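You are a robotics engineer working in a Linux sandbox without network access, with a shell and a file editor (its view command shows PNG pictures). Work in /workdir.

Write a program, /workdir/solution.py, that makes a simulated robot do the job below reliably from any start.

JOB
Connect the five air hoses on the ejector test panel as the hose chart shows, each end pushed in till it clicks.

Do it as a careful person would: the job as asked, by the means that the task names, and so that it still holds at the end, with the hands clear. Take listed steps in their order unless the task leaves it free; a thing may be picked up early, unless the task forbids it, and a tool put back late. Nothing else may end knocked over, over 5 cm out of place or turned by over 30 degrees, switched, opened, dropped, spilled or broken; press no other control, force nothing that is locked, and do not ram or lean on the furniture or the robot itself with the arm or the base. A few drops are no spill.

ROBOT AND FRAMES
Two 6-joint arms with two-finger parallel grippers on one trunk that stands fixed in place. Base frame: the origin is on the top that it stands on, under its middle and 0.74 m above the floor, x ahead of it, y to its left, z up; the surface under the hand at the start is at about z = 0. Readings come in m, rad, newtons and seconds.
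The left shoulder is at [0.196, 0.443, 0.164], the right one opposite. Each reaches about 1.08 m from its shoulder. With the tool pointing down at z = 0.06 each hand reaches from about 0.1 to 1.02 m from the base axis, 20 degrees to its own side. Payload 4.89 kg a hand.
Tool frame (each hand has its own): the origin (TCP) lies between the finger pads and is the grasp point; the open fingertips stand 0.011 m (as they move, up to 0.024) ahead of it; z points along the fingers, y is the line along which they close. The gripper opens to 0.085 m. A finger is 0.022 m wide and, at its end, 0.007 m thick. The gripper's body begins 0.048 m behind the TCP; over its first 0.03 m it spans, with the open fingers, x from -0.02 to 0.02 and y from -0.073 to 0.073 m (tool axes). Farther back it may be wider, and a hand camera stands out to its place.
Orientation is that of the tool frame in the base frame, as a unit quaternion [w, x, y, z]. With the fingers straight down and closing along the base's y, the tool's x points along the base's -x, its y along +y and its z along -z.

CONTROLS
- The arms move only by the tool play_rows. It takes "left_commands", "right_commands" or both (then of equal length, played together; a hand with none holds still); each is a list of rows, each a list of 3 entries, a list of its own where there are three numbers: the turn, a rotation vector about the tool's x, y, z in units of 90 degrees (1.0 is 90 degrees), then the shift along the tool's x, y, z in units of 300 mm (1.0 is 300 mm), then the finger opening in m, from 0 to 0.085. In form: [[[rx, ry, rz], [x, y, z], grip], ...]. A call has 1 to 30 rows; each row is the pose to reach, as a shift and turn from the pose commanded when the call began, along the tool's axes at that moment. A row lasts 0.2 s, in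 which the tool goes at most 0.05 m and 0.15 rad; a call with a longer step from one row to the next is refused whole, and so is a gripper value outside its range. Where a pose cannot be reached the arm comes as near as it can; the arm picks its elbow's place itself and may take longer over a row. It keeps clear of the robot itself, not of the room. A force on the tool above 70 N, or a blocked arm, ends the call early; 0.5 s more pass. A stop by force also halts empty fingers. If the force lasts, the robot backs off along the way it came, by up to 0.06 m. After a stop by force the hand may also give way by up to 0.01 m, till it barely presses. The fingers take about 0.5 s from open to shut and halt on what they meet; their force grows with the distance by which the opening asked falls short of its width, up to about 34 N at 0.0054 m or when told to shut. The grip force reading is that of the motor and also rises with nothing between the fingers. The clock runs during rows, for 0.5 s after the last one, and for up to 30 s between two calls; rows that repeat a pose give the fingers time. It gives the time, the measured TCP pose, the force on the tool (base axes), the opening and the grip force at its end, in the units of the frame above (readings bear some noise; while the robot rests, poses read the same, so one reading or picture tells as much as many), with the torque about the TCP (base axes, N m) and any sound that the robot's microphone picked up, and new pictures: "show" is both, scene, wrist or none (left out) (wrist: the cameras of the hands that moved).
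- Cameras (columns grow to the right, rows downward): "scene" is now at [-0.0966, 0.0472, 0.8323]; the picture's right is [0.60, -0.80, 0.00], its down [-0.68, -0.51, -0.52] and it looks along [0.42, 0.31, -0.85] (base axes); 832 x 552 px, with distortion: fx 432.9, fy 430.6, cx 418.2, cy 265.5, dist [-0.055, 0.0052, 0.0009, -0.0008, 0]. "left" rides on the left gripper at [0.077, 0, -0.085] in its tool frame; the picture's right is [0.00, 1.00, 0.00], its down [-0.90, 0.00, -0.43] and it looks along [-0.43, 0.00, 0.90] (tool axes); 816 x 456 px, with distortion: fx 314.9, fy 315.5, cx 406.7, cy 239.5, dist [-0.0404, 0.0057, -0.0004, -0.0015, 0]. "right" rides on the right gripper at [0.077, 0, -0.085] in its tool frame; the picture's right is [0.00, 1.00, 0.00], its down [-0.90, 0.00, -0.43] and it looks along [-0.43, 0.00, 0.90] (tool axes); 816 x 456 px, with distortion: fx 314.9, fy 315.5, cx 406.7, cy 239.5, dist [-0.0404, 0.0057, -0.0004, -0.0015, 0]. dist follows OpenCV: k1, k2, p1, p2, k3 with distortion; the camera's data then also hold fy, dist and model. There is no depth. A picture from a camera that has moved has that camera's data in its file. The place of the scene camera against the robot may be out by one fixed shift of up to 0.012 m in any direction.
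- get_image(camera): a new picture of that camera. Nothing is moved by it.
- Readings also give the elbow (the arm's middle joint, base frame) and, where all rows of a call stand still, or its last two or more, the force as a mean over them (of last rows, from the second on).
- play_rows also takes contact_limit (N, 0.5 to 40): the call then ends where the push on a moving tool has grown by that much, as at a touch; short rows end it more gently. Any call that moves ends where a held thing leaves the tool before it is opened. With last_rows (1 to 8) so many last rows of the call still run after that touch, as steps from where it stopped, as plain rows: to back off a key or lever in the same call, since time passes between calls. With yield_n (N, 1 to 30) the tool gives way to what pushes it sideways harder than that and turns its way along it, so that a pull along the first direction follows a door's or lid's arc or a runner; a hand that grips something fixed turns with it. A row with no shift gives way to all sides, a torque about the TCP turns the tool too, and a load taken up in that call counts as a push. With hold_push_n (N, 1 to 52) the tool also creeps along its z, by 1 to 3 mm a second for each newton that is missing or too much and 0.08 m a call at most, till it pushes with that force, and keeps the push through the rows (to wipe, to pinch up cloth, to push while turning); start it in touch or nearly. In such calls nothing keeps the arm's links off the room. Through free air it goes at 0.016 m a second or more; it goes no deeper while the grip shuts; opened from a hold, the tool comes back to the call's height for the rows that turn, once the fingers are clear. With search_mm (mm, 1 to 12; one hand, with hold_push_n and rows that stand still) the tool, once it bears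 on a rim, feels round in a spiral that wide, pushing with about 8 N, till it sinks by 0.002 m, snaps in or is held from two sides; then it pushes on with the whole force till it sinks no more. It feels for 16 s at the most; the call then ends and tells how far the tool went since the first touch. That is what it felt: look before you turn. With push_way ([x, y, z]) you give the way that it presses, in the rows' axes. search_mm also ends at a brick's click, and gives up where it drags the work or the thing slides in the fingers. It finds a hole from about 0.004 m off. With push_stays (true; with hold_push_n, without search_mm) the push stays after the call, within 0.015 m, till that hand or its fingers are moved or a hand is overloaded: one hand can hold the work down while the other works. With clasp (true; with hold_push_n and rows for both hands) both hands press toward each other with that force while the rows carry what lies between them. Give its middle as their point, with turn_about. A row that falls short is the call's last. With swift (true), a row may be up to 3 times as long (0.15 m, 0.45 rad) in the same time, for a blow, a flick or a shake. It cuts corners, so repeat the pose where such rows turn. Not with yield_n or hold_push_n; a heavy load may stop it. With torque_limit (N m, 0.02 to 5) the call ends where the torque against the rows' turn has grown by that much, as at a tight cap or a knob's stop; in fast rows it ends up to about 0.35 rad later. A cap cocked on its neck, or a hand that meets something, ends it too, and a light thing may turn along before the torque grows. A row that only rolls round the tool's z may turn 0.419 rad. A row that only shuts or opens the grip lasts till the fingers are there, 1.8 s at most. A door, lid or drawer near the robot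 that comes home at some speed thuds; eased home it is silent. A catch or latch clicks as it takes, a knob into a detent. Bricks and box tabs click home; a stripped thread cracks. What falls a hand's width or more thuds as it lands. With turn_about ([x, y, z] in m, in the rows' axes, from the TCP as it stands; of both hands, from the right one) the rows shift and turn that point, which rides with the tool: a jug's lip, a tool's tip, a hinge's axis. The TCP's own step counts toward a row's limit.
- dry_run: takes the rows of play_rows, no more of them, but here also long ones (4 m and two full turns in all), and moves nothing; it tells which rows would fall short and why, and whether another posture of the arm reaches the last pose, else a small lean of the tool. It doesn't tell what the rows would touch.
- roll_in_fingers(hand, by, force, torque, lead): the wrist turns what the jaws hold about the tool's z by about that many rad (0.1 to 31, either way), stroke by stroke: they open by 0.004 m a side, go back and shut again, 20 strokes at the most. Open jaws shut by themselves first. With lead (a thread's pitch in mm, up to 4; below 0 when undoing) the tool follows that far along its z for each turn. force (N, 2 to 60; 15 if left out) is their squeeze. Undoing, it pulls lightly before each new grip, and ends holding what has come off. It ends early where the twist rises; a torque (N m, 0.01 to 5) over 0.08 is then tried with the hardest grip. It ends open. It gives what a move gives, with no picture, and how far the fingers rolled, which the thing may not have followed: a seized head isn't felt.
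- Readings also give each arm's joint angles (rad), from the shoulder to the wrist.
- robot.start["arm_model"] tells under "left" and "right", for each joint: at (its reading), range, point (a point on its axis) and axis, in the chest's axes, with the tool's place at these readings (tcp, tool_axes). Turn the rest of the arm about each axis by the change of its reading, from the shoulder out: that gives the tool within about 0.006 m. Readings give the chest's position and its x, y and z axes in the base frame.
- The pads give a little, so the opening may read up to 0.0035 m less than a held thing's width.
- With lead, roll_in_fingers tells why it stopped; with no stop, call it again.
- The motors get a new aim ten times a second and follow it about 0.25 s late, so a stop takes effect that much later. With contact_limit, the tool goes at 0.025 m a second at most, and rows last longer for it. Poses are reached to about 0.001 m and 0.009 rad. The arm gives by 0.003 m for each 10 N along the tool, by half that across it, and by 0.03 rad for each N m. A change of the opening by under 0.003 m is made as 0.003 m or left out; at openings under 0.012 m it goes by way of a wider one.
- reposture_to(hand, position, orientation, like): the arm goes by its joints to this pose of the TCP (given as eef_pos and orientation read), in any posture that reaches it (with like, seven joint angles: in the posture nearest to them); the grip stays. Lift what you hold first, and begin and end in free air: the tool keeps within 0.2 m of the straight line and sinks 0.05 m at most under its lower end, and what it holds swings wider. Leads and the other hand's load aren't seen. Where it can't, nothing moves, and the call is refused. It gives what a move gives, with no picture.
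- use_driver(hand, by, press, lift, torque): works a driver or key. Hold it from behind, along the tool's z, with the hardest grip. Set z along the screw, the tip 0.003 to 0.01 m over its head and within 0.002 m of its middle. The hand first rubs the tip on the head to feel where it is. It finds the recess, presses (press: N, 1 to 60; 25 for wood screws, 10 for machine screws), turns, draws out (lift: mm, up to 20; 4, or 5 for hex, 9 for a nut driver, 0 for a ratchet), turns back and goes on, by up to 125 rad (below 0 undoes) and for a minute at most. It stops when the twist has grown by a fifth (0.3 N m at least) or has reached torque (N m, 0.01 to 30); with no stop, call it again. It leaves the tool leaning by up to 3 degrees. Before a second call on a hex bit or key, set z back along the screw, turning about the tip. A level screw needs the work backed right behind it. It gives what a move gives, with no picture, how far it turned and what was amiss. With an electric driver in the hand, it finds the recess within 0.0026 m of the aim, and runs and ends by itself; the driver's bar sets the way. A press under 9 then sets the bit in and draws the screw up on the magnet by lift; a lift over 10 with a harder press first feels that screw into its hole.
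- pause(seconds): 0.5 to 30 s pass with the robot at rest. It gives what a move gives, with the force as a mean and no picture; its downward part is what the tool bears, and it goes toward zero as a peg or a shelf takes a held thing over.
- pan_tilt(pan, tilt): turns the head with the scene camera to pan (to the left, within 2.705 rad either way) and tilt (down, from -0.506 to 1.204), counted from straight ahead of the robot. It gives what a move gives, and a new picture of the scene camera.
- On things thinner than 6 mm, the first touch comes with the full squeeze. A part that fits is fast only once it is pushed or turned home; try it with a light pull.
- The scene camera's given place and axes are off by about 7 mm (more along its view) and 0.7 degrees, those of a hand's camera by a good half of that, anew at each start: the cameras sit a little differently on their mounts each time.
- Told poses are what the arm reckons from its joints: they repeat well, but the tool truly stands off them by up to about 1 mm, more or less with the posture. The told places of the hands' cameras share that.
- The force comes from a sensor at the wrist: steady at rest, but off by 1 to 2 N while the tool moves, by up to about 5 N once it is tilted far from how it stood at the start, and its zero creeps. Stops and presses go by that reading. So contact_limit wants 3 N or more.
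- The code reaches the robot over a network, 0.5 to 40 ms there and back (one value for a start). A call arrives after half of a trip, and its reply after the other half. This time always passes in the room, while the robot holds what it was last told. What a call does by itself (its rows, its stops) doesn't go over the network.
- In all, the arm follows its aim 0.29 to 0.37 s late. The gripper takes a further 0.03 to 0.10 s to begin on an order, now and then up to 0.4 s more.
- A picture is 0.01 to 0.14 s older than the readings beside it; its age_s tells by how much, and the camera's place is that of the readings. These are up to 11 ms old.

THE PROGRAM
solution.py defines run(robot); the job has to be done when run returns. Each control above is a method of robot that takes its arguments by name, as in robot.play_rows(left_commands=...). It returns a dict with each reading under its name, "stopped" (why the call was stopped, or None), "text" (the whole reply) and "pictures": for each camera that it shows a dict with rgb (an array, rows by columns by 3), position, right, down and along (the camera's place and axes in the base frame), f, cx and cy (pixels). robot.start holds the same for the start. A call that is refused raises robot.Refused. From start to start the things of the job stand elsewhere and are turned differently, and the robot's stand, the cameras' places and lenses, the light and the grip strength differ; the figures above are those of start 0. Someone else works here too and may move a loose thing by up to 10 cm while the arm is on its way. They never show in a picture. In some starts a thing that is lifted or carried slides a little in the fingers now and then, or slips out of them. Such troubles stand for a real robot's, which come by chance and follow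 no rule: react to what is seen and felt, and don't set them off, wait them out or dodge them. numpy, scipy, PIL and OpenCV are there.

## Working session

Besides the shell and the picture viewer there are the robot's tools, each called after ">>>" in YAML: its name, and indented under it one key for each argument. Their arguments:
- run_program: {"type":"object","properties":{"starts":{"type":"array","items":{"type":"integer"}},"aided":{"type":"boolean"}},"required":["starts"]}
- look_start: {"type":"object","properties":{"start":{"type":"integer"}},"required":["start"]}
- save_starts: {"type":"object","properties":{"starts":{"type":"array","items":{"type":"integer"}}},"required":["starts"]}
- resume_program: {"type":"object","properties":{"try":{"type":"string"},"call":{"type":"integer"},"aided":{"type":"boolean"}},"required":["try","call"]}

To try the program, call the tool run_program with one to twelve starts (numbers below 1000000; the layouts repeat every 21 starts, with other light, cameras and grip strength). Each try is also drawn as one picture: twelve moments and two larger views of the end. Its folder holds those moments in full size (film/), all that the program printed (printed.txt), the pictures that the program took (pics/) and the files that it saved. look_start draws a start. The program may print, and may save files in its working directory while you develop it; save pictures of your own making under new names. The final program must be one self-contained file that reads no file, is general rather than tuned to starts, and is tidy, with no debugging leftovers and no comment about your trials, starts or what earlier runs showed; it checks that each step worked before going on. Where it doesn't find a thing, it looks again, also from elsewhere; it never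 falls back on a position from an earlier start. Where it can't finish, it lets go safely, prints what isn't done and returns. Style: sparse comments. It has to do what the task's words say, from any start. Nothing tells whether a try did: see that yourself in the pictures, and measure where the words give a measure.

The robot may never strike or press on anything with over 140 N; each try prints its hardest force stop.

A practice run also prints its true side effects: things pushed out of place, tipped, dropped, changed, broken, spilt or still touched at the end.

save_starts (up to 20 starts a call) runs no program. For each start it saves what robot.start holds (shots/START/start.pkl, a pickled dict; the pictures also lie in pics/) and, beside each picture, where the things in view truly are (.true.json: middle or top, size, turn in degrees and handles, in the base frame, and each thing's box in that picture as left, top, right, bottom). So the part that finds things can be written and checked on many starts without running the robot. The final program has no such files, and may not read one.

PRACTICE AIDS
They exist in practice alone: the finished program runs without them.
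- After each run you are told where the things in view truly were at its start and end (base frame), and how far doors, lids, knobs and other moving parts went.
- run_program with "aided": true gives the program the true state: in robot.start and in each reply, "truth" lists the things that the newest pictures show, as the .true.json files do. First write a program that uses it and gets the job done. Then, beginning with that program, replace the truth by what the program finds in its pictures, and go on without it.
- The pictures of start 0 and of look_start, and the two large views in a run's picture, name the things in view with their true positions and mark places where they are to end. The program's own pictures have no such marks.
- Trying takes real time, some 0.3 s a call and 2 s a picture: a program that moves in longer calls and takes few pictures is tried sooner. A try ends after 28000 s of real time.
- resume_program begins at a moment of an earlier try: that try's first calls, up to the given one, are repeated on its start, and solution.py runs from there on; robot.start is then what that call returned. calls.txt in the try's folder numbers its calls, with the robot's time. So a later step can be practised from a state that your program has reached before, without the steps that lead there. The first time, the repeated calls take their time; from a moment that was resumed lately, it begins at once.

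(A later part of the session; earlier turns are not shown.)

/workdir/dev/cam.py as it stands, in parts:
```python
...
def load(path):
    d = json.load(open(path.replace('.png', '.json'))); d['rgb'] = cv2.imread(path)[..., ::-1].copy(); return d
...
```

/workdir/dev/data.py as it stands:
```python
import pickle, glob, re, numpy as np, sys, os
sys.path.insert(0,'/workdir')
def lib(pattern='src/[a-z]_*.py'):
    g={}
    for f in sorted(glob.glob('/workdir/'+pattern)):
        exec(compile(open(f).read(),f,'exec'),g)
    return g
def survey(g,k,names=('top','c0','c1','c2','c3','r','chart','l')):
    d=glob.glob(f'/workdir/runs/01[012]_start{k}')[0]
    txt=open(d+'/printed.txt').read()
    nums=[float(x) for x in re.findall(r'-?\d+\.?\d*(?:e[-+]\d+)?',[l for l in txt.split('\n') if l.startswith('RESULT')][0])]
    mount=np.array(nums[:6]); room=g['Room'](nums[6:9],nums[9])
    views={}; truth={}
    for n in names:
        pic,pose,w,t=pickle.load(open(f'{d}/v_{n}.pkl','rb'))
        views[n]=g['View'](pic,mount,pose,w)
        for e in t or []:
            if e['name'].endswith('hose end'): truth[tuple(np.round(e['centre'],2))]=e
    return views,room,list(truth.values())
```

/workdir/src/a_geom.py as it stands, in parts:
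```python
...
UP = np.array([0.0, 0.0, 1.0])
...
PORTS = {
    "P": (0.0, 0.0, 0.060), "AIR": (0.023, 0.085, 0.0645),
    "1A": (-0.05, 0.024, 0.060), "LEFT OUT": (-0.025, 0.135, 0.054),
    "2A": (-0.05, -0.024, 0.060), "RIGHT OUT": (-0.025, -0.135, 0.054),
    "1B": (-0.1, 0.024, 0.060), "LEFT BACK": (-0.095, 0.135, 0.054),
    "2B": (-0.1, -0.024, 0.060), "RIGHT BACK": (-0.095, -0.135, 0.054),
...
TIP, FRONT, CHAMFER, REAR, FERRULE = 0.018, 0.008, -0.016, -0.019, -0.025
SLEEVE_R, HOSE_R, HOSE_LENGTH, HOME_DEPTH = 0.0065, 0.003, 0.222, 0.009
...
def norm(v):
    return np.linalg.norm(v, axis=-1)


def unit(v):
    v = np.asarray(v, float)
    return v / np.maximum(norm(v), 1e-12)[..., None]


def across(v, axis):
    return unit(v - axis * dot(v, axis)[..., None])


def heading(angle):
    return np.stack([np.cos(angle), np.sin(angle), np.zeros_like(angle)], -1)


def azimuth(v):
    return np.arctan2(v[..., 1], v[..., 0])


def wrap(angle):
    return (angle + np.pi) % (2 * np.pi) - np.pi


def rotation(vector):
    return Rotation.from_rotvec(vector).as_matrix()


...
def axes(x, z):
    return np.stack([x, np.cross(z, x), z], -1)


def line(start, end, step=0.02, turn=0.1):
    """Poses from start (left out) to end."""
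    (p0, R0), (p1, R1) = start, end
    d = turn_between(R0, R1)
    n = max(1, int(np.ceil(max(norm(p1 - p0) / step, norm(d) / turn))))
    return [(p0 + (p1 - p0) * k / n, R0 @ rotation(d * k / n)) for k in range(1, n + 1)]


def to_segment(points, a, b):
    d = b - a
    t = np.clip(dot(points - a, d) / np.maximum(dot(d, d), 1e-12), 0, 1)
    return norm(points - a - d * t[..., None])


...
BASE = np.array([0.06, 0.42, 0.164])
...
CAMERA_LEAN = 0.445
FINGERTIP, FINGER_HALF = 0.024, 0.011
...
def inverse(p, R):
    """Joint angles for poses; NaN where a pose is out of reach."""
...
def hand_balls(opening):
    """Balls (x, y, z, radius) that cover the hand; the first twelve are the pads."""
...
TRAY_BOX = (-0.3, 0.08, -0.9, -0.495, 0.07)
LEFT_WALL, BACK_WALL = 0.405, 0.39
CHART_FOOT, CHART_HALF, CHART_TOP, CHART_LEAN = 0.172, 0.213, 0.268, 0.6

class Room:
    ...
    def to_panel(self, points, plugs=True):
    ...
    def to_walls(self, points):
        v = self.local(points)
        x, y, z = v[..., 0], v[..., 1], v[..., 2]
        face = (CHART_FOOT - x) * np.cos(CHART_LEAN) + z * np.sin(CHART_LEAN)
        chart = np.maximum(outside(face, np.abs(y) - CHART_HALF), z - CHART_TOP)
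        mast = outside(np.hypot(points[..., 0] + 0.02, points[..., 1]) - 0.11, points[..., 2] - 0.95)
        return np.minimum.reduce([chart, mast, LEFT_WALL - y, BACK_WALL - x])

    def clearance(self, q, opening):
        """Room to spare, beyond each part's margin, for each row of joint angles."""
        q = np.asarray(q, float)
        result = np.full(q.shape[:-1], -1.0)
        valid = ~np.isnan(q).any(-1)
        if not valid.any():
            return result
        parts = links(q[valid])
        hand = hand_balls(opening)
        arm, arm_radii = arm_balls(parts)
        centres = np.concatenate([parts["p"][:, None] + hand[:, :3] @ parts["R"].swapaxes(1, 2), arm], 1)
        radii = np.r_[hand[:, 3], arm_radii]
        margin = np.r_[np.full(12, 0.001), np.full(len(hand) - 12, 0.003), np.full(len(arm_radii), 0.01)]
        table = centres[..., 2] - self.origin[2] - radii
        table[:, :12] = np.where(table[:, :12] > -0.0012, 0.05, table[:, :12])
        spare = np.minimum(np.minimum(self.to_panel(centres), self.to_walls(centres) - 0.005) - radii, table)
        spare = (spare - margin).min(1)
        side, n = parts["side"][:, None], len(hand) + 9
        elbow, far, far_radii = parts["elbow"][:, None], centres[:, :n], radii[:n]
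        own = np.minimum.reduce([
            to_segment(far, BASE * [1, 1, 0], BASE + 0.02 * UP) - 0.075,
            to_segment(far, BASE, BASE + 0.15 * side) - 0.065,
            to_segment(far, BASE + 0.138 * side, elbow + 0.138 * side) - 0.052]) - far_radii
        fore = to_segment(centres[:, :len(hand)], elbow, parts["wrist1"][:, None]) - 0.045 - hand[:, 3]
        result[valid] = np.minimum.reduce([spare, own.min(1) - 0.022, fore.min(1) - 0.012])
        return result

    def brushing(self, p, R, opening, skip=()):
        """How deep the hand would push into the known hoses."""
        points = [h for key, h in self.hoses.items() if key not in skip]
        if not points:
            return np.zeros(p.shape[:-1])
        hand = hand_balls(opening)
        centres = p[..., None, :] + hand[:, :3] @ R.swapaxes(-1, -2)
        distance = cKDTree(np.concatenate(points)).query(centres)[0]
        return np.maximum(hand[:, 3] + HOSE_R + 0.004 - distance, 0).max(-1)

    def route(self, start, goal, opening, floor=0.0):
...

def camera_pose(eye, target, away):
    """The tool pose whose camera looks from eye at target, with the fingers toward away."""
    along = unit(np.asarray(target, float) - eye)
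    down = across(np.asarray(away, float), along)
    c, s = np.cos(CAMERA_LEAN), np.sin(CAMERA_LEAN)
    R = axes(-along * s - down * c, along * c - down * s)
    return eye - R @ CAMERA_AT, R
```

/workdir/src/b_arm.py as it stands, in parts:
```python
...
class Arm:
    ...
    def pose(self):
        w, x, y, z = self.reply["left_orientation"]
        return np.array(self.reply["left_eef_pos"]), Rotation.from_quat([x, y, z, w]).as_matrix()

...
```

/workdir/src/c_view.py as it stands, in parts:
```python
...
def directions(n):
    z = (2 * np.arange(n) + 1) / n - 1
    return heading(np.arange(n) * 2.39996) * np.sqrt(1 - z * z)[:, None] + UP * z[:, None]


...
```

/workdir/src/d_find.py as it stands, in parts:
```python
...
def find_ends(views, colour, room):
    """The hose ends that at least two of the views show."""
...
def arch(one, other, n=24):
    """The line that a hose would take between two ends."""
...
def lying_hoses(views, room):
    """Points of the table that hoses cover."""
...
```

View /workdir/dev/m1.png

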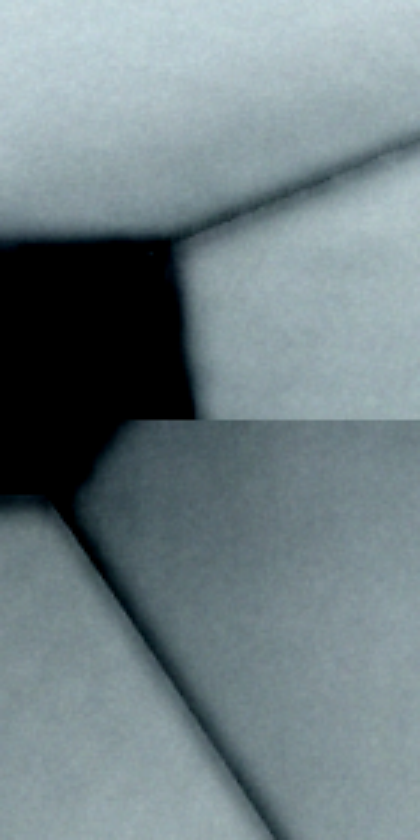

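```bash
cd /workdir && python3 - <<'E'
s=open('src/a_geom.py').read()
s=s.replace("LEFT_WALL, BACK_WALL = 0.405, 0.39","LEFT_WALL, BACK_WALL = 0.396, 0.38")
s=s.replace("CHART_FOOT, CHART_HALF, CHART_TOP, CHART_LEAN = 0.172, 0.213, 0.268, 0.6","CHART_FOOT, CHART_HALF, CHART_TOP, CHART_LEAN = 0.172, 0.23, 0.268, 0.6")
s=s.replace("np.where(table[:, :12] > -0.0012, 0.05, table[:, :12])","np.where(table[:, :12] > 0.0008, 0.05, table[:, :12])")
s=s.replace("self.to_walls(centres) - 0.005)","self.to_walls(centres) - 0.003)")
s=s.replace('''    along = unit(np.asarray(target, float) - eye)
    down = across(np.asarray(away, float), along)
    c, s = np.cos(CAMERA_LEAN), np.sin(CAMERA_LEAN)
''','''    along = unit(np.asarray(target, float) - eye)
    down = across(np.asarray(away, float), along)
    c, s = np.cos(CAMERA_LEAN - above), np.sin(CAMERA_LEAN - above)
''').replace("def camera_pose(eye, target, away):","def camera_pose(eye, target, away, above=0.0):")
s=s.replace('''    def brushing(self, p, R, opening, skip=()):
        """How deep the hand would push into the known hoses."""
        points = [h for key, h in self.hoses.items() if key not in skip]
        if not points:
            return np.zeros(p.shape[:-1])
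        hand = hand_balls(opening)
        centres = p[..., None, :] + hand[:, :3] @ R.swapaxes(-1, -2)
        distance = cKDTree(np.concatenate(points)).query(centres)[0]
        return np.maximum(hand[:, 3] + HOSE_R + 0.004 - distance, 0).max(-1)
''','''    def to_hoses(self, points, hoses=None):
        cloud = np.concatenate([np.full((1, 3), 9.0), *(self.hoses.values() if hoses is None else hoses)])
        return np.minimum(cKDTree(cloud).query(points, distance_upper_bound=0.1)[0], 0.1) - HOSE_R

    def brushing(self, p, R, opening, hoses=None):
        """How far the hand would come into the margin around the hoses."""
        hand = hand_balls(opening)
        centres = p[..., None, :] + hand[:, :3] @ R.swapaxes(-1, -2)
        return np.maximum(hand[:, 3] + 0.004 - self.to_hoses(centres, hoses), 0).max(-1)
''')
open('src/a_geom.py','w').write(s)
E
cat > src/e_plan.py <<'E'


# ---------------------------------------------------------------- planning

# How an end lies in the hand: its centre in the tool's frame, and its lean from the tool's z.
Hold = collections.namedtuple("Hold", "centre lean")
Grip = collections.namedtuple("Grip", "cost p R back opening hold roll depth skew")
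LEANS, DEPTHS = (0.61, 0.785, 0.96), (0.0095, 0.0076, 0.0057)
LOOSE, STANDOFF, SHOULDER = 0.026, 0.035, 0.0225
AZIMUTHS = np.arange(36) * np.pi / 18 - np.pi
JOINT_WEIGHTS = np.array([1.5, 1.5, 1.0, 1.0, 1.0, 0.6])


def tool_axes(axis, side, lean):
    """The hand leans from a sleeve's axis toward side."""
    c, s = np.cos(lean)[..., None], np.sin(lean)[..., None]
    return axes(axis * s + side * c, axis * c - side * s)


def held_axis(hold):
    return np.array([np.sin(hold.lean), 0, np.cos(hold.lean)])


def upright(hold, tip, way):
    """The tool pose that stands a held end on tip, with the hand leaning toward azimuth way."""
    side = heading(np.asarray(way, float))
    R = tool_axes(np.broadcast_to(-UP, side.shape), side, np.float64(hold.lean))
    return tip + TIP * UP - R @ hold.centre, R


def plugged_end(room, port, colour):
    return End(colour, room.port(port) + (TIP - HOME_DEPTH) * UP, -UP)


def grip_pose(end, side, lean, depth, skew):
    """The tool pose whose lower pad corners reach depth past the sleeve's axis."""
    lean, depth, skew = np.asarray(lean), np.asarray(depth), np.asarray(skew)
    side = across(side, end.axis)
    axis = end.axis * np.cos(skew)[..., None] + np.cross(side, end.axis) * np.sin(skew)[..., None]
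    R = tool_axes(axis, side, lean)
    corner = FRONT - 0.0005 - 2 * FINGER_HALF * np.sin(lean) - MIDDLE
    p = end.centre + MIDDLE * end.axis + axis * corner[..., None] - side * depth[..., None]
    p = p - R @ [-FINGER_HALF, 0, FINGERTIP]
    return p, R, ((end.centre + MIDDLE * (end.axis - axis) - p)[..., None, :] @ R)[..., 0, :]


def tightness(spare):
    return np.where(spare < 0, np.inf, np.maximum(1 - spare / 0.012, 0) ** 2)


def grips(room, end, hoses):
    """The ways to take an end, cheapest first."""
    top = across(UP + [1e-3, 0, 0], end.axis)
    flat = abs(end.axis[2]) < 0.3
    found = []
    for skew in (0.0, 0.2, -0.2, 0.4, -0.4, 0.6, -0.6) if flat else (0.0,):
        roll, lean, depth, steep = (v.ravel() for v in np.meshgrid(
            [0.0] if skew else np.arange(24) * np.pi / 12, LEANS, DEPTHS, [0.0, 0.7]))
        side = top * np.cos(roll)[:, None] + np.cross(end.axis, top) * np.sin(roll)[:, None]
        p, R, centre = grip_pose(end, side, lean, depth, np.full(len(roll), skew))
        back = side * np.cos(steep)[:, None] - end.axis * np.sin(steep)[:, None]
        opening = LOOSE + 0.028 * abs(np.tan(skew))
        cost = 4 * abs(skew) + 150 * (DEPTHS[0] - depth) + 0.8 * (lean - LEANS[0]) + 0.3 * steep
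        for away in (0, 0.45 * STANDOFF, STANDOFF):
            ok = np.isfinite(cost)
            at = p[ok] + away * back[ok]
            cost[ok] += (0.5 * tightness(room.clearance(inverse(at, R[ok]), opening))
                         + 120 * room.brushing(at, R[ok], opening, hoses))
        found += [Grip(cost[k], p[k], R[k], back[k], opening, Hold(centre[k], lean[k]), side[k], depth[k], skew)
                  for k in np.flatnonzero(np.isfinite(cost))]
    return sorted(found, key=lambda grip: grip.cost)


def seat_costs(room, port, hold, hoses):
    """The cost of pushing a held end into a port, for each of AZIMUTHS."""
    p, R = upright(hold, room.port(port) - HOME_DEPTH * UP, AZIMUTHS)
    side, cost = heading(AZIMUTHS), np.zeros(len(AZIMUTHS))
    for shift, weight in ((0 * UP, 1.0), (0.035 * UP, 0.5), (0.03 * side + 0.012 * UP, 0.5)):
        cost += weight * (0.5 * tightness(room.clearance(inverse(p + shift, R), LOOSE))
                          + 2500 * room.brushing(p + shift, R, 0.02, hoses) ** 2)
    return cost


def fence(room, pivot, ways, radius, hoses):
    """How nearly a hose that stands out from pivot toward each of ways meets other hoses."""
    spokes = pivot + heading(ways)[:, None] * np.linspace(0.02, radius, 12)[:, None]
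    flat = [line_[line_[:, 2] > 0.05] * [1, 1, 0] for line_ in hoses]
    return np.maximum(1 - room.to_hoses(spokes * [1, 1, 0], flat).min(1) / 0.025, 0).max()


def carry_path(room, end, grip, pivot, port, swing, turn):
    """Poses that lift a free end, swing it round its plugged fellow and stand it over port."""
    goal, offset = room.port(port), (end.centre + TIP * end.axis - pivot) * [1, 1, 0]
    righting = Rotation.align_vectors([-UP], [end.axis])[0]
    way = azimuth(righting.apply(grip.roll))
    height = max(PORTS["AIR"][2] + 0.014, goal[2] + 0.025)
    near = min(norm(offset), 0.15)
    lifted = upright(grip.hold, pivot * [1, 1, 0] + near * unit(offset) + height * UP, way)
    start = (grip.p + 0.02 * UP, grip.R)
    path = line((grip.p, grip.R), start, 0.008) + line(start, lifted, 0.012, 0.08)
    reach = norm((goal - pivot)[:2])
    count = int(max(abs(swing) / 0.1, abs(turn) / 0.11, abs(near - reach) / 0.012)) + 1
    for t in np.arange(1, count + 1) / count:
        tip = pivot * [1, 1, 0] + (near + (reach - near) * t) * heading(azimuth(offset) + swing * t) + height * UP
        path.append(upright(grip.hold, tip, way + turn * t))
    return path


def path_cost(room, path, hold, hoses):
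    p, R = np.array([pose[0] for pose in path]), np.array([pose[1] for pose in path])
    q = inverse(p, R)
    if np.isnan(q).any() or np.abs(np.diff(q, axis=0)).max() > 0.6:
        return np.inf
    tips = p + R @ (hold.centre + TIP * held_axis(hold))
    scraping = np.maximum(0.003 - room.to_panel(tips[3:]), 0).max()
    return (0.5 * tightness(room.clearance(q, 0.014).min() + 0.002) + 150 * scraping
            + 2500 * room.brushing(p, R, 0.014, hoses).max() ** 2)


def plan_second(room, end, first, port, own, shunned=(), tries=40):
    """The cheapest (cost, grip, path) that brings a free end to port, or None."""
    others, pivot = list(room.hoses.values()), room.port(first)
    start = azimuth(end.centre + TIP * end.axis - pivot)
    short = wrap(azimuth(room.port(port) - pivot) - start)
    swings = [(swing, 5 * fence(room, pivot, start + np.linspace(0, swing, 30), 0.14, others))
              for swing in (short, short - np.sign(short) * 2 * np.pi)]
    righting = Rotation.align_vectors([-UP], [end.axis])[0]
    seats, options, rolls = {}, [], set()
    for grip in grips(room, end, others + own):
        way = azimuth(righting.apply(grip.roll))
        if (round(way, 2), grip.hold.lean) in rolls:
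            continue
        rolls.add((round(way, 2), grip.hold.lean))
        if (grip.hold.lean, grip.depth) not in seats:
            seats[grip.hold.lean, grip.depth] = seat_costs(room, port, grip.hold, others)
        cost = grip.cost + seats[grip.hold.lean, grip.depth] + 1.5 * sum(grip.roll @ v > 0.85 for v in shunned)
        for swing, blocked in swings:
            for turns in (wrap(AZIMUTHS - way), wrap(AZIMUTHS - way) - np.sign(wrap(AZIMUTHS - way)) * 2 * np.pi):
                # A hose stays free of twist if its end turns twice as far as it swings.
                total = cost + blocked + 0.35 * (turns - 2 * swing) ** 2 + 0.1 * np.abs(turns)
                options += [(total[k], grip, swing, turns[k]) for k in np.argsort(total)[:3] if total[k] < np.inf]
    best = (np.inf, None, None)
    for cost, grip, swing, turn in sorted(options, key=lambda option: option[0])[:tries]:
        if cost > best[0]:
            break
        path = carry_path(room, end, grip, pivot, port, swing, turn)
        cost += path_cost(room, path, grip.hold, others)
        if cost < best[0]:
            best = (cost, grip, path)
    return best if best[0] < np.inf else None


def hanging_end(colour, root, way, reach=0.17, drop=0.045):
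    """Where the free end hangs when the other one stands upright at root."""
    out = heading(np.asarray(way, float))
    return End(colour, root + reach * out - drop * UP, 0.5 * out - 0.866 * UP)


def plan_first(room, colour, pairs, hold, flop):
    """The cheapest (cost, port, hand azimuth) for a first end whose hose flops by flop from straight ahead."""
    others, options = list(room.hoses.values()), []
    for pair in pairs:
        for port, second in (pair, pair[::-1]):
            root, costs = plugged_end(room, port, colour), seat_costs(room, port, hold, others)
            toward = azimuth(room.port(second) - root.centre)
            for way, cost in zip(AZIMUTHS[np.isfinite(costs)], costs[np.isfinite(costs)]):
                out = way + np.pi + flop
                free = hanging_end(colour, root.centre, out)
                free = free._replace(centre=np.maximum(free.centre, [-9, -9, 0.022]))
                fan = hanging_end(colour, root.centre, out + np.linspace(-0.3, 0.3, 7))
                spots = np.maximum(np.concatenate([fan.centre, fan.centre - 0.04 * fan.axis]), [-9, -9, 0.032])
                cost += 2.5 * np.clip(1 - room.to_panel(spots) / 0.02, 0, 1.5).mean()
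                cost += 3 * np.clip(1 - room.to_walls(spots) / 0.05, 0, 2).mean()
                cost += 3 * np.clip(3.6 - norm((spots - BASE)[:, :2]) / 0.05, 0, 2).mean()
                cost += 5 * fence(room, root.centre, out + np.linspace(-0.2, 0.2, 5), 0.19, others)
                options.append((cost, 0.3 * wrap(out - toward) ** 2, port, second, way, root, free))
    best = (np.inf, None, None)
    for cost, _, port, second, way, root, free in sorted(options, key=lambda option: option[0] + option[1])[:8]:
        after = plan_second(room, free, port, second, [arch(root, free, 60)], tries=6)
        cost += 0.7 * min(after[0] if after else 12, 12)
        if cost < best[0]:
            best = (cost, port, way)
    return best if best[0] < np.inf else None


def viewpoints(room, points, distance, count, near, floor, steepness=0.6, axis=None):
    """Tool poses near the joint angles given that see points from different sides."""
    target, outward = points.mean(0), directions(260)
    outward = outward[outward[:, 2] > steepness]
    eyes = target + distance * outward
    lines = points[:, None] + unit(eyes[:, None] - points)[:, :, None] * np.linspace(0.008, 0.16, 16)[:, None]
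    open_ = (np.minimum(room.to_panel(lines, plugs=False), room.to_walls(lines) + 0.025) > 0.002).all(-1)
    which, spin = np.divmod(np.arange(12 * len(eyes)), 12)
    p, R = camera_pose(eyes[which], target, heading(spin * np.pi / 6), above=0.22)
    seen = (points - eyes[which, None]) @ R @ rotation([0, -CAMERA_LEAN, 0])
    column, row = np.abs(seen[..., 1]) / seen[..., 2], -seen[..., 0] / seen[..., 2]
    framed = (seen[..., 2] > 0.05) & (column < 1.1) & (np.abs(row + 0.03) < 0.62) & (row < np.maximum(
        0.02, 0.7 * (column - 0.3)))
    q = inverse(p, R)
    cost = 5 * (1 - (framed & open_[which]).mean(1)) + 0.3 * np.abs(q - near) @ JOINT_WEIGHTS
    if axis is not None:
        cost += 2 * (outward[which] @ axis) ** 4 + 20 * np.maximum(
            0.008 - room.to_hoses(lines[:, :, 3:]).min((1, 2)), 0)[which]
    ok = np.flatnonzero(np.isfinite(cost) & (p[:, 2] > floor))
    ok = ok[room.clearance(q[ok], LOOSE) > 0.005]
    ok = ok[room.brushing(p[ok], R[ok], LOOSE + 0.02) == 0]
    poses = []
    while len(ok) and len(poses) < count:
        k = ok[cost[ok].argmin()]
        poses.append((p[k], R[k]))
        apart = outward[which] @ outward[which[k]]
        cost += 0.25 * np.abs(q - q[k]) @ JOINT_WEIGHTS
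        ok = ok[apart[ok] < np.cos(0.55)]
    return poses
E
cat > dev/t9.py <<'E'
from data import *
import time
np.set_printoptions(precision=3,suppress=True,linewidth=200)
g=lib(); globals().update({k:v for k,v in g.items() if not k.startswith('__')})
import json
for k in range(21):
    V,room,T=survey(g,k); vs=list(V.values())
    ly=lying_hoses(vs,room)
    out=[]
    for col in ('yellow','blue','black'):
        for e in sorted(find_ends(vs,col,room),key=lambda e:(e.centre[1]>room.origin[1],e.centre[0])):
            e=End(col,np.r_[e.centre[:2],room.origin[2]+0.0065],unit(e.axis*[1,1,0]))
            near=to_segment(ly,e.centre+0.02*e.axis,e.centre-0.05*e.axis)>0.0095
            t0=time.time(); G=grips(room,e,[ly[near]]); dt=time.time()-t0
            out.append(f"{col[:3]}{'L' if e.centre[1]>room.origin[1] else 'R'}{'n' if e.axis[0]<0 else 'f'} "+(f"{G[0].cost:.1f}/{G[0].skew:.1f}/{np.degrees(G[0].hold.lean):.0f}" if G else '---'))
    print(k,' | '.join(out),round(dt,2))
E
python3 dev/t9.py
```

```text
0 yelRn 0.9/0.0/55 | yelRf 1.5/0.2/45 | yelLn 0.7/0.0/45 | yelLf 0.8/0.0/45 | bluRn 0.6/0.0/35 | bluRf 0.7/0.0/45 | bluLn 0.8/0.0/45 | bluLf 3.3/0.6/55 | blaLn 2.4/-0.4/45 | blaLf --- 0.06
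1 yelRn 1.0/0.0/35 | yelRf 0.9/0.0/55 | yelLn 1.0/0.0/45 | yelLf 0.6/0.0/35 | bluRn 1.6/0.0/35 | bluRf 2.7/0.4/35 | bluLf --- | blaLn 0.8/0.0/45 | blaLf 0.8/0.0/55 0.06
2 yelRn 0.6/0.0/35 | yelRf 1.3/0.0/55 | yelLn 0.8/0.0/45 | yelLf 0.6/0.0/35 | bluRn 0.6/0.0/35 | bluRf 0.7/0.0/45 | bluLn 0.6/0.0/35 | bluLf --- | blaLn 1.5/0.0/55 | blaLf --- 0.06
3 yelRn 1.7/0.0/35 | yelRf 0.7/0.0/45 | yelLn 0.9/0.0/45 | yelLf 0.6/0.0/35 | bluRn 1.1/0.0/35 | bluRf 0.7/0.0/45 | bluLn 1.0/0.0/35 | bluLf 0.7/0.0/45 | blaLn 0.7/0.0/45 0.07
4 yelRn 1.0/0.0/35 | yelRf 1.5/0.2/45 | yelLn 1.0/0.0/35 | yelLf 0.7/0.0/45 | bluRn 0.6/0.0/35 | bluRf 1.5/0.2/45 | bluLn 0.7/0.0/45 | bluLf 0.6/0.0/35 | blaLn 1.5/-0.2/45 | blaLf --- 0.06
5 yelRn 0.6/0.0/35 | yelRf --- | yelLn 0.8/0.0/45 | yelLf 2.8/0.2/45 | bluRn 1.1/0.0/45 | bluRf 0.7/0.0/45 | bluLn 0.7/0.0/45 | bluLf --- | blaLn 3.5/-0.4/45 | blaLf --- 0.05
6 yelRn 0.7/0.0/35 | yelRf 0.7/0.0/45 | yelLn 1.2/0.0/55 | yelLf 0.8/0.0/35 | bluRn 0.6/0.0/35 | bluLn 0.6/0.0/35 | bluLf 2.4/-0.4/35 | blaLn 1.9/-0.2/45 | blaLf 1.8/0.0/35 0.07
7 yelRn 0.6/0.0/35 | yelRf 0.7/0.0/45 | yelLn 1.5/0.2/45 | yelLf --- | bluRn 1.5/0.0/35 | bluRf 0.7/0.0/45 | bluLn 0.9/0.0/55 | bluLf 2.4/-0.4/55 | blaLn 1.5/-0.2/45 | blaLf --- 0.05
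8 yelRn 1.2/0.0/55 | yelRf 1.5/0.2/45 | yelLn 1.2/0.0/35 | yelLf 2.8/-0.6/45 | bluRn 0.6/0.0/35 | bluRf 0.7/0.0/45 | bluLn 0.7/0.0/45 | bluLf 0.8/0.0/45 | blaLn 2.8/-0.6/45 | blaLf 2.6/0.4/45 0.07
9 yelRn --- | yelRf 0.7/0.0/45 | yelLn 0.7/0.0/35 | yelLf 1.7/0.0/35 | bluRn 0.6/0.0/35 | bluRf 1.5/0.2/45 | bluLn 1.0/0.0/55 | bluLf 0.8/0.0/55 | blaLn 1.1/0.0/55 | blaLf 0.7/0.0/45 0.06
10 yelRn 0.7/0.0/35 | yelRf 1.6/0.2/45 | yelLn 0.8/0.0/45 | yelLf 0.8/0.0/45 | bluRn 0.6/0.0/35 | bluRf 1.6/0.0/45 | bluLn 0.7/0.0/45 | bluLf 0.8/0.0/35 | blaLn 1.8/0.0/55 | blaLf --- 0.05
11 yelRn 0.8/0.0/55 | yelRf 0.7/0.0/45 | yelLn --- | yelLf 0.7/0.0/45 | bluRn 0.6/0.0/35 | bluRf 0.7/0.0/45 | bluLn 0.7/0.0/45 | bluLf 0.8/0.0/55 | blaLf 2.0/0.2/35 0.06
12 yelRn 1.2/0.0/55 | yelRf 2.0/0.2/45 | yelLn 1.2/0.0/35 | yelLf 0.6/0.0/35 | bluRn 0.6/0.0/35 | bluRf 0.7/0.0/45 | bluLn 0.7/0.0/45 | bluLf 2.6/-0.2/55 | blaLn 2.4/-0.4/35 | blaLf 2.8/0.6/45 0.07
13 yelRn 0.6/0.0/35 | yelRf 1.3/0.0/45 | yelLn 1.0/0.0/55 | yelLf 0.7/0.0/45 | bluRn 1.2/0.0/35 | bluRf --- | bluLn 0.7/0.0/45 | bluLf 0.6/0.0/35 | blaLn 0.8/0.0/45 | blaLf 1.3/0.0/35 0.07
14 yelRn 0.6/0.0/35 | yelRf 0.7/0.0/45 | yelLn 0.8/0.0/45 | yelLf 0.8/0.0/35 | bluRn 0.6/0.0/35 | bluRf 0.7/0.0/45 | bluLn 0.7/0.0/45 | bluLf 0.7/0.0/45 | blaLn 3.5/-0.4/35 | blaLf 1.6/0.2/35 0.06
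15 yelRn 1.6/0.0/35 | yelRf 0.8/0.0/55 | yelLn --- | yelLf 1.5/0.0/55 | bluRn 0.6/0.0/35 | bluRf 1.0/0.0/55 | bluLn 0.7/0.0/45 | bluLf 0.6/0.0/35 | blaLn 1.5/-0.2/45 | blaLf 2.3/0.4/45 0.06
16 yelRn 0.6/0.0/35 | yelRf 0.7/0.0/45 | yelLn 0.8/0.0/55 | yelLf 1.2/0.0/45 | bluRn 0.6/0.0/35 | bluRf 0.7/0.0/45 | bluLn 0.7/0.0/45 | bluLf 0.6/0.0/35 | blaLn 1.5/0.0/55 | blaLf 0.7/0.0/45 0.06
17 yelRn 0.7/0.0/45 | yelRf 0.7/0.0/45 | yelLn 1.5/-0.2/45 | yelLf 0.6/0.0/35 | bluRn 0.6/0.0/35 | bluRf 0.7/0.0/45 | bluLn 1.1/0.0/55 | bluLf 1.7/-0.2/55 | blaLn 3.6/-0.4/45 | blaLf 2.1/0.2/35 0.08
18 yelRn 1.1/0.0/35 | yelRf 1.5/0.2/45 | yelLn 1.3/0.0/55 | yelLf 0.8/0.0/55 | bluRn 0.6/0.0/35 | bluRf 1.1/0.0/45 | bluLn 0.7/0.0/45 | bluLf 0.8/0.0/45 | blaLn 1.5/-0.2/45 | blaLf 0.6/0.0/35 0.06
19 yelRn 0.6/0.0/35 | yelRf 0.7/0.0/45 | yelLn 0.8/0.0/55 | yelLf 0.6/0.0/35 | bluRn --- | bluRf 1.5/0.2/45 | bluLn 0.8/0.0/45 | bluLf --- | blaLn 1.0/0.0/35 | blaLf 1.9/0.0/55 0.07
20 yelRn 0.6/0.0/35 | yelRf 0.7/0.0/45 | yelLn 1.4/0.0/45 | yelLf 0.8/0.0/35 | bluRn 0.6/0.0/35 | bluRf 0.7/0.0/45 | bluLn 0.7/0.0/45 | bluLf 1.5/0.0/45 | blaLn 2.6/-0.4/35 | blaLf 1.5/0.2/35 0.06
```

```bash
cd /workdir && python3 - <<'E'
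import pickle
s=pickle.load(open('shots/0/start.pkl','rb'))
m=s['arm_model']['left']
print({k:v for k,v in m.items() if k!='joints'} if isinstance(m,dict) else m)
for j in m.get('joints',[]): print(j)
import sys; sys.path.insert(0,'dev')
from data import *
g=lib(); globals().update({k:v for k,v in g.items() if not k.startswith('__')})
np.set_printoptions(precision=1,suppress=True,linewidth=250)
for o in ([0.37,0.403,0],[0.32,0.453,0],[0.37,0.353,0]):
  room=Room(o)
  for lean in (0.61,0.785):
    e=End('y',np.zeros(3),-UP); p,R,c=grip_pose(e,np.array([1.,0,0]),lean,0.0057,0.0); hold=Hold(c,lean)
    print(o,lean,c*1e3)
    for port in PORTS:
        c=seat_costs(room,port,hold,[])
        print('%11s'%port,''.join('#' if not np.isfinite(v) else '.' if v<0.1 else str(min(9,int(v*10))) for v in c))
E
```

```text
{'at': [-1.74062, -0.65153, 0.0, 2.05268, 1.4001, 1.5708, -1.74131], 'range': [[-2.96706, 2.96706], [-1.65806, 1.95477], [0.0, 0.0], [0.03491, 2.86234], [-1.15192, 4.76475], [-2.96706, 2.96706], [-3.05433, 3.05433]], 'point': [[0.06, 0.42, 0.0], [0.196, 0.4433, 0.0], [0.196, 0.4433, 0.0], [0.1104, 0.1672, 0.338], [0.0452, 0.548, 0.4042], [0.1703, 0.5694, 0.4042], [0.1534, 0.6679, 0.3041]], 'axis': [[0.0, 0.0, -1.0], [-0.9856, -0.169, 0.0], [0.0, 0.0, 0.0], [-0.9856, -0.169, 0.0], [0.9856, 0.169, 0.0], [-0.169, 0.9856, -0.001], [-0.0001, 0.001, 1.0]], 'slides': [False, False, False, False, False, False, False], 'tcp': [0.1535, 0.6678, 0.162], 'tool_axes': [[-1.0, 0.0006, -0.0001], [0.0006, 1.0, -0.001], [0.0001, -0.001, -1.0]]}
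[0.37, 0.403, 0] 0.61 [-3.4  0.  24.9]
          P ######.............###........######
        AIR ######4.............####.........###
         1A ########............####.....2######
   LEFT OUT #########.............###..1.....###
         2A #######............###......########
  RIGHT OUT ###..............###........########
         1B #########............####..1########
  LEFT BACK ###########............####1....####
         2B #######3...........####..1##########
 RIGHT BACK ####............####.....2##########
[0.37, 0.403, 0] 0.785 [-1.3  0.  25.7]
          P ######.............####........#####
        AIR #######.............####121......###
         1A ########............####.....#######
   LEFT OUT #########.1..........##########..###
         2A #######...........#####.....########
  RIGHT OUT ####............####......1.########
         1B #########...........######.2########
  LEFT BACK ###########....12.....#########2####
         2B #######............#####..##########
 RIGHT BACK #####3..........####......##########
[0.32, 0.453, 0] 0.61 [-3.4  0.  24.9]
          P ########.............###......######
        AIR #########.............###........###
         1A ##########............####...#######
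   LEFT OUT ###########............####1......##
         2A #########............####..1########
  RIGHT OUT #####3............###.....##########
         1B ###########4...........#############
  LEFT BACK #############1...........####....###
         2B ##########............##############
 RIGHT BACK ######............####.#############
[0.32, 0.453, 0] 0.785 [-1.3  0.  25.7]
          P ########1...........#####.....######
        AIR #########............####........###
         1A ##########...........######..#######
   LEFT OUT ###########............########...##
         2A #########...........######.2########
  RIGHT OUT #####3...........#####....1#########
         1B ###########............#############
  LEFT BACK #############..12.......#######..###
         2B #########4...........###############
 RIGHT BACK ######2..........###################
[0.37, 0.353, 0] 0.61 [-3.4  0.  24.9]
          P #####.............###........#######
        AIR ######..............###.........####
         1A #######............###......########
   LEFT OUT ########.............###22.1....####
         2A #####.............###......#########
  RIGHT OUT ##..............###.........1#######
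         1B #######2...........####..1##########
  LEFT BACK ##########............####.1..######
         2B ######............####...###########
 RIGHT BACK ##412..........####.......##########
[0.37, 0.353, 0] 0.785 [-1.3  0.  25.7]
          P #####.............####........######
        AIR ######1............####2###1....####
         1A #######...........#####.....########
   LEFT OUT ########2.1..........##########.####
         2A #####2...........#####......########
  RIGHT OUT ##.............####.......1.########
         1B #######............#####..##########
  LEFT BACK ##########.....12....###############
         2B ######...........#####...1##########
 RIGHT BACK #######........####.......##########
```

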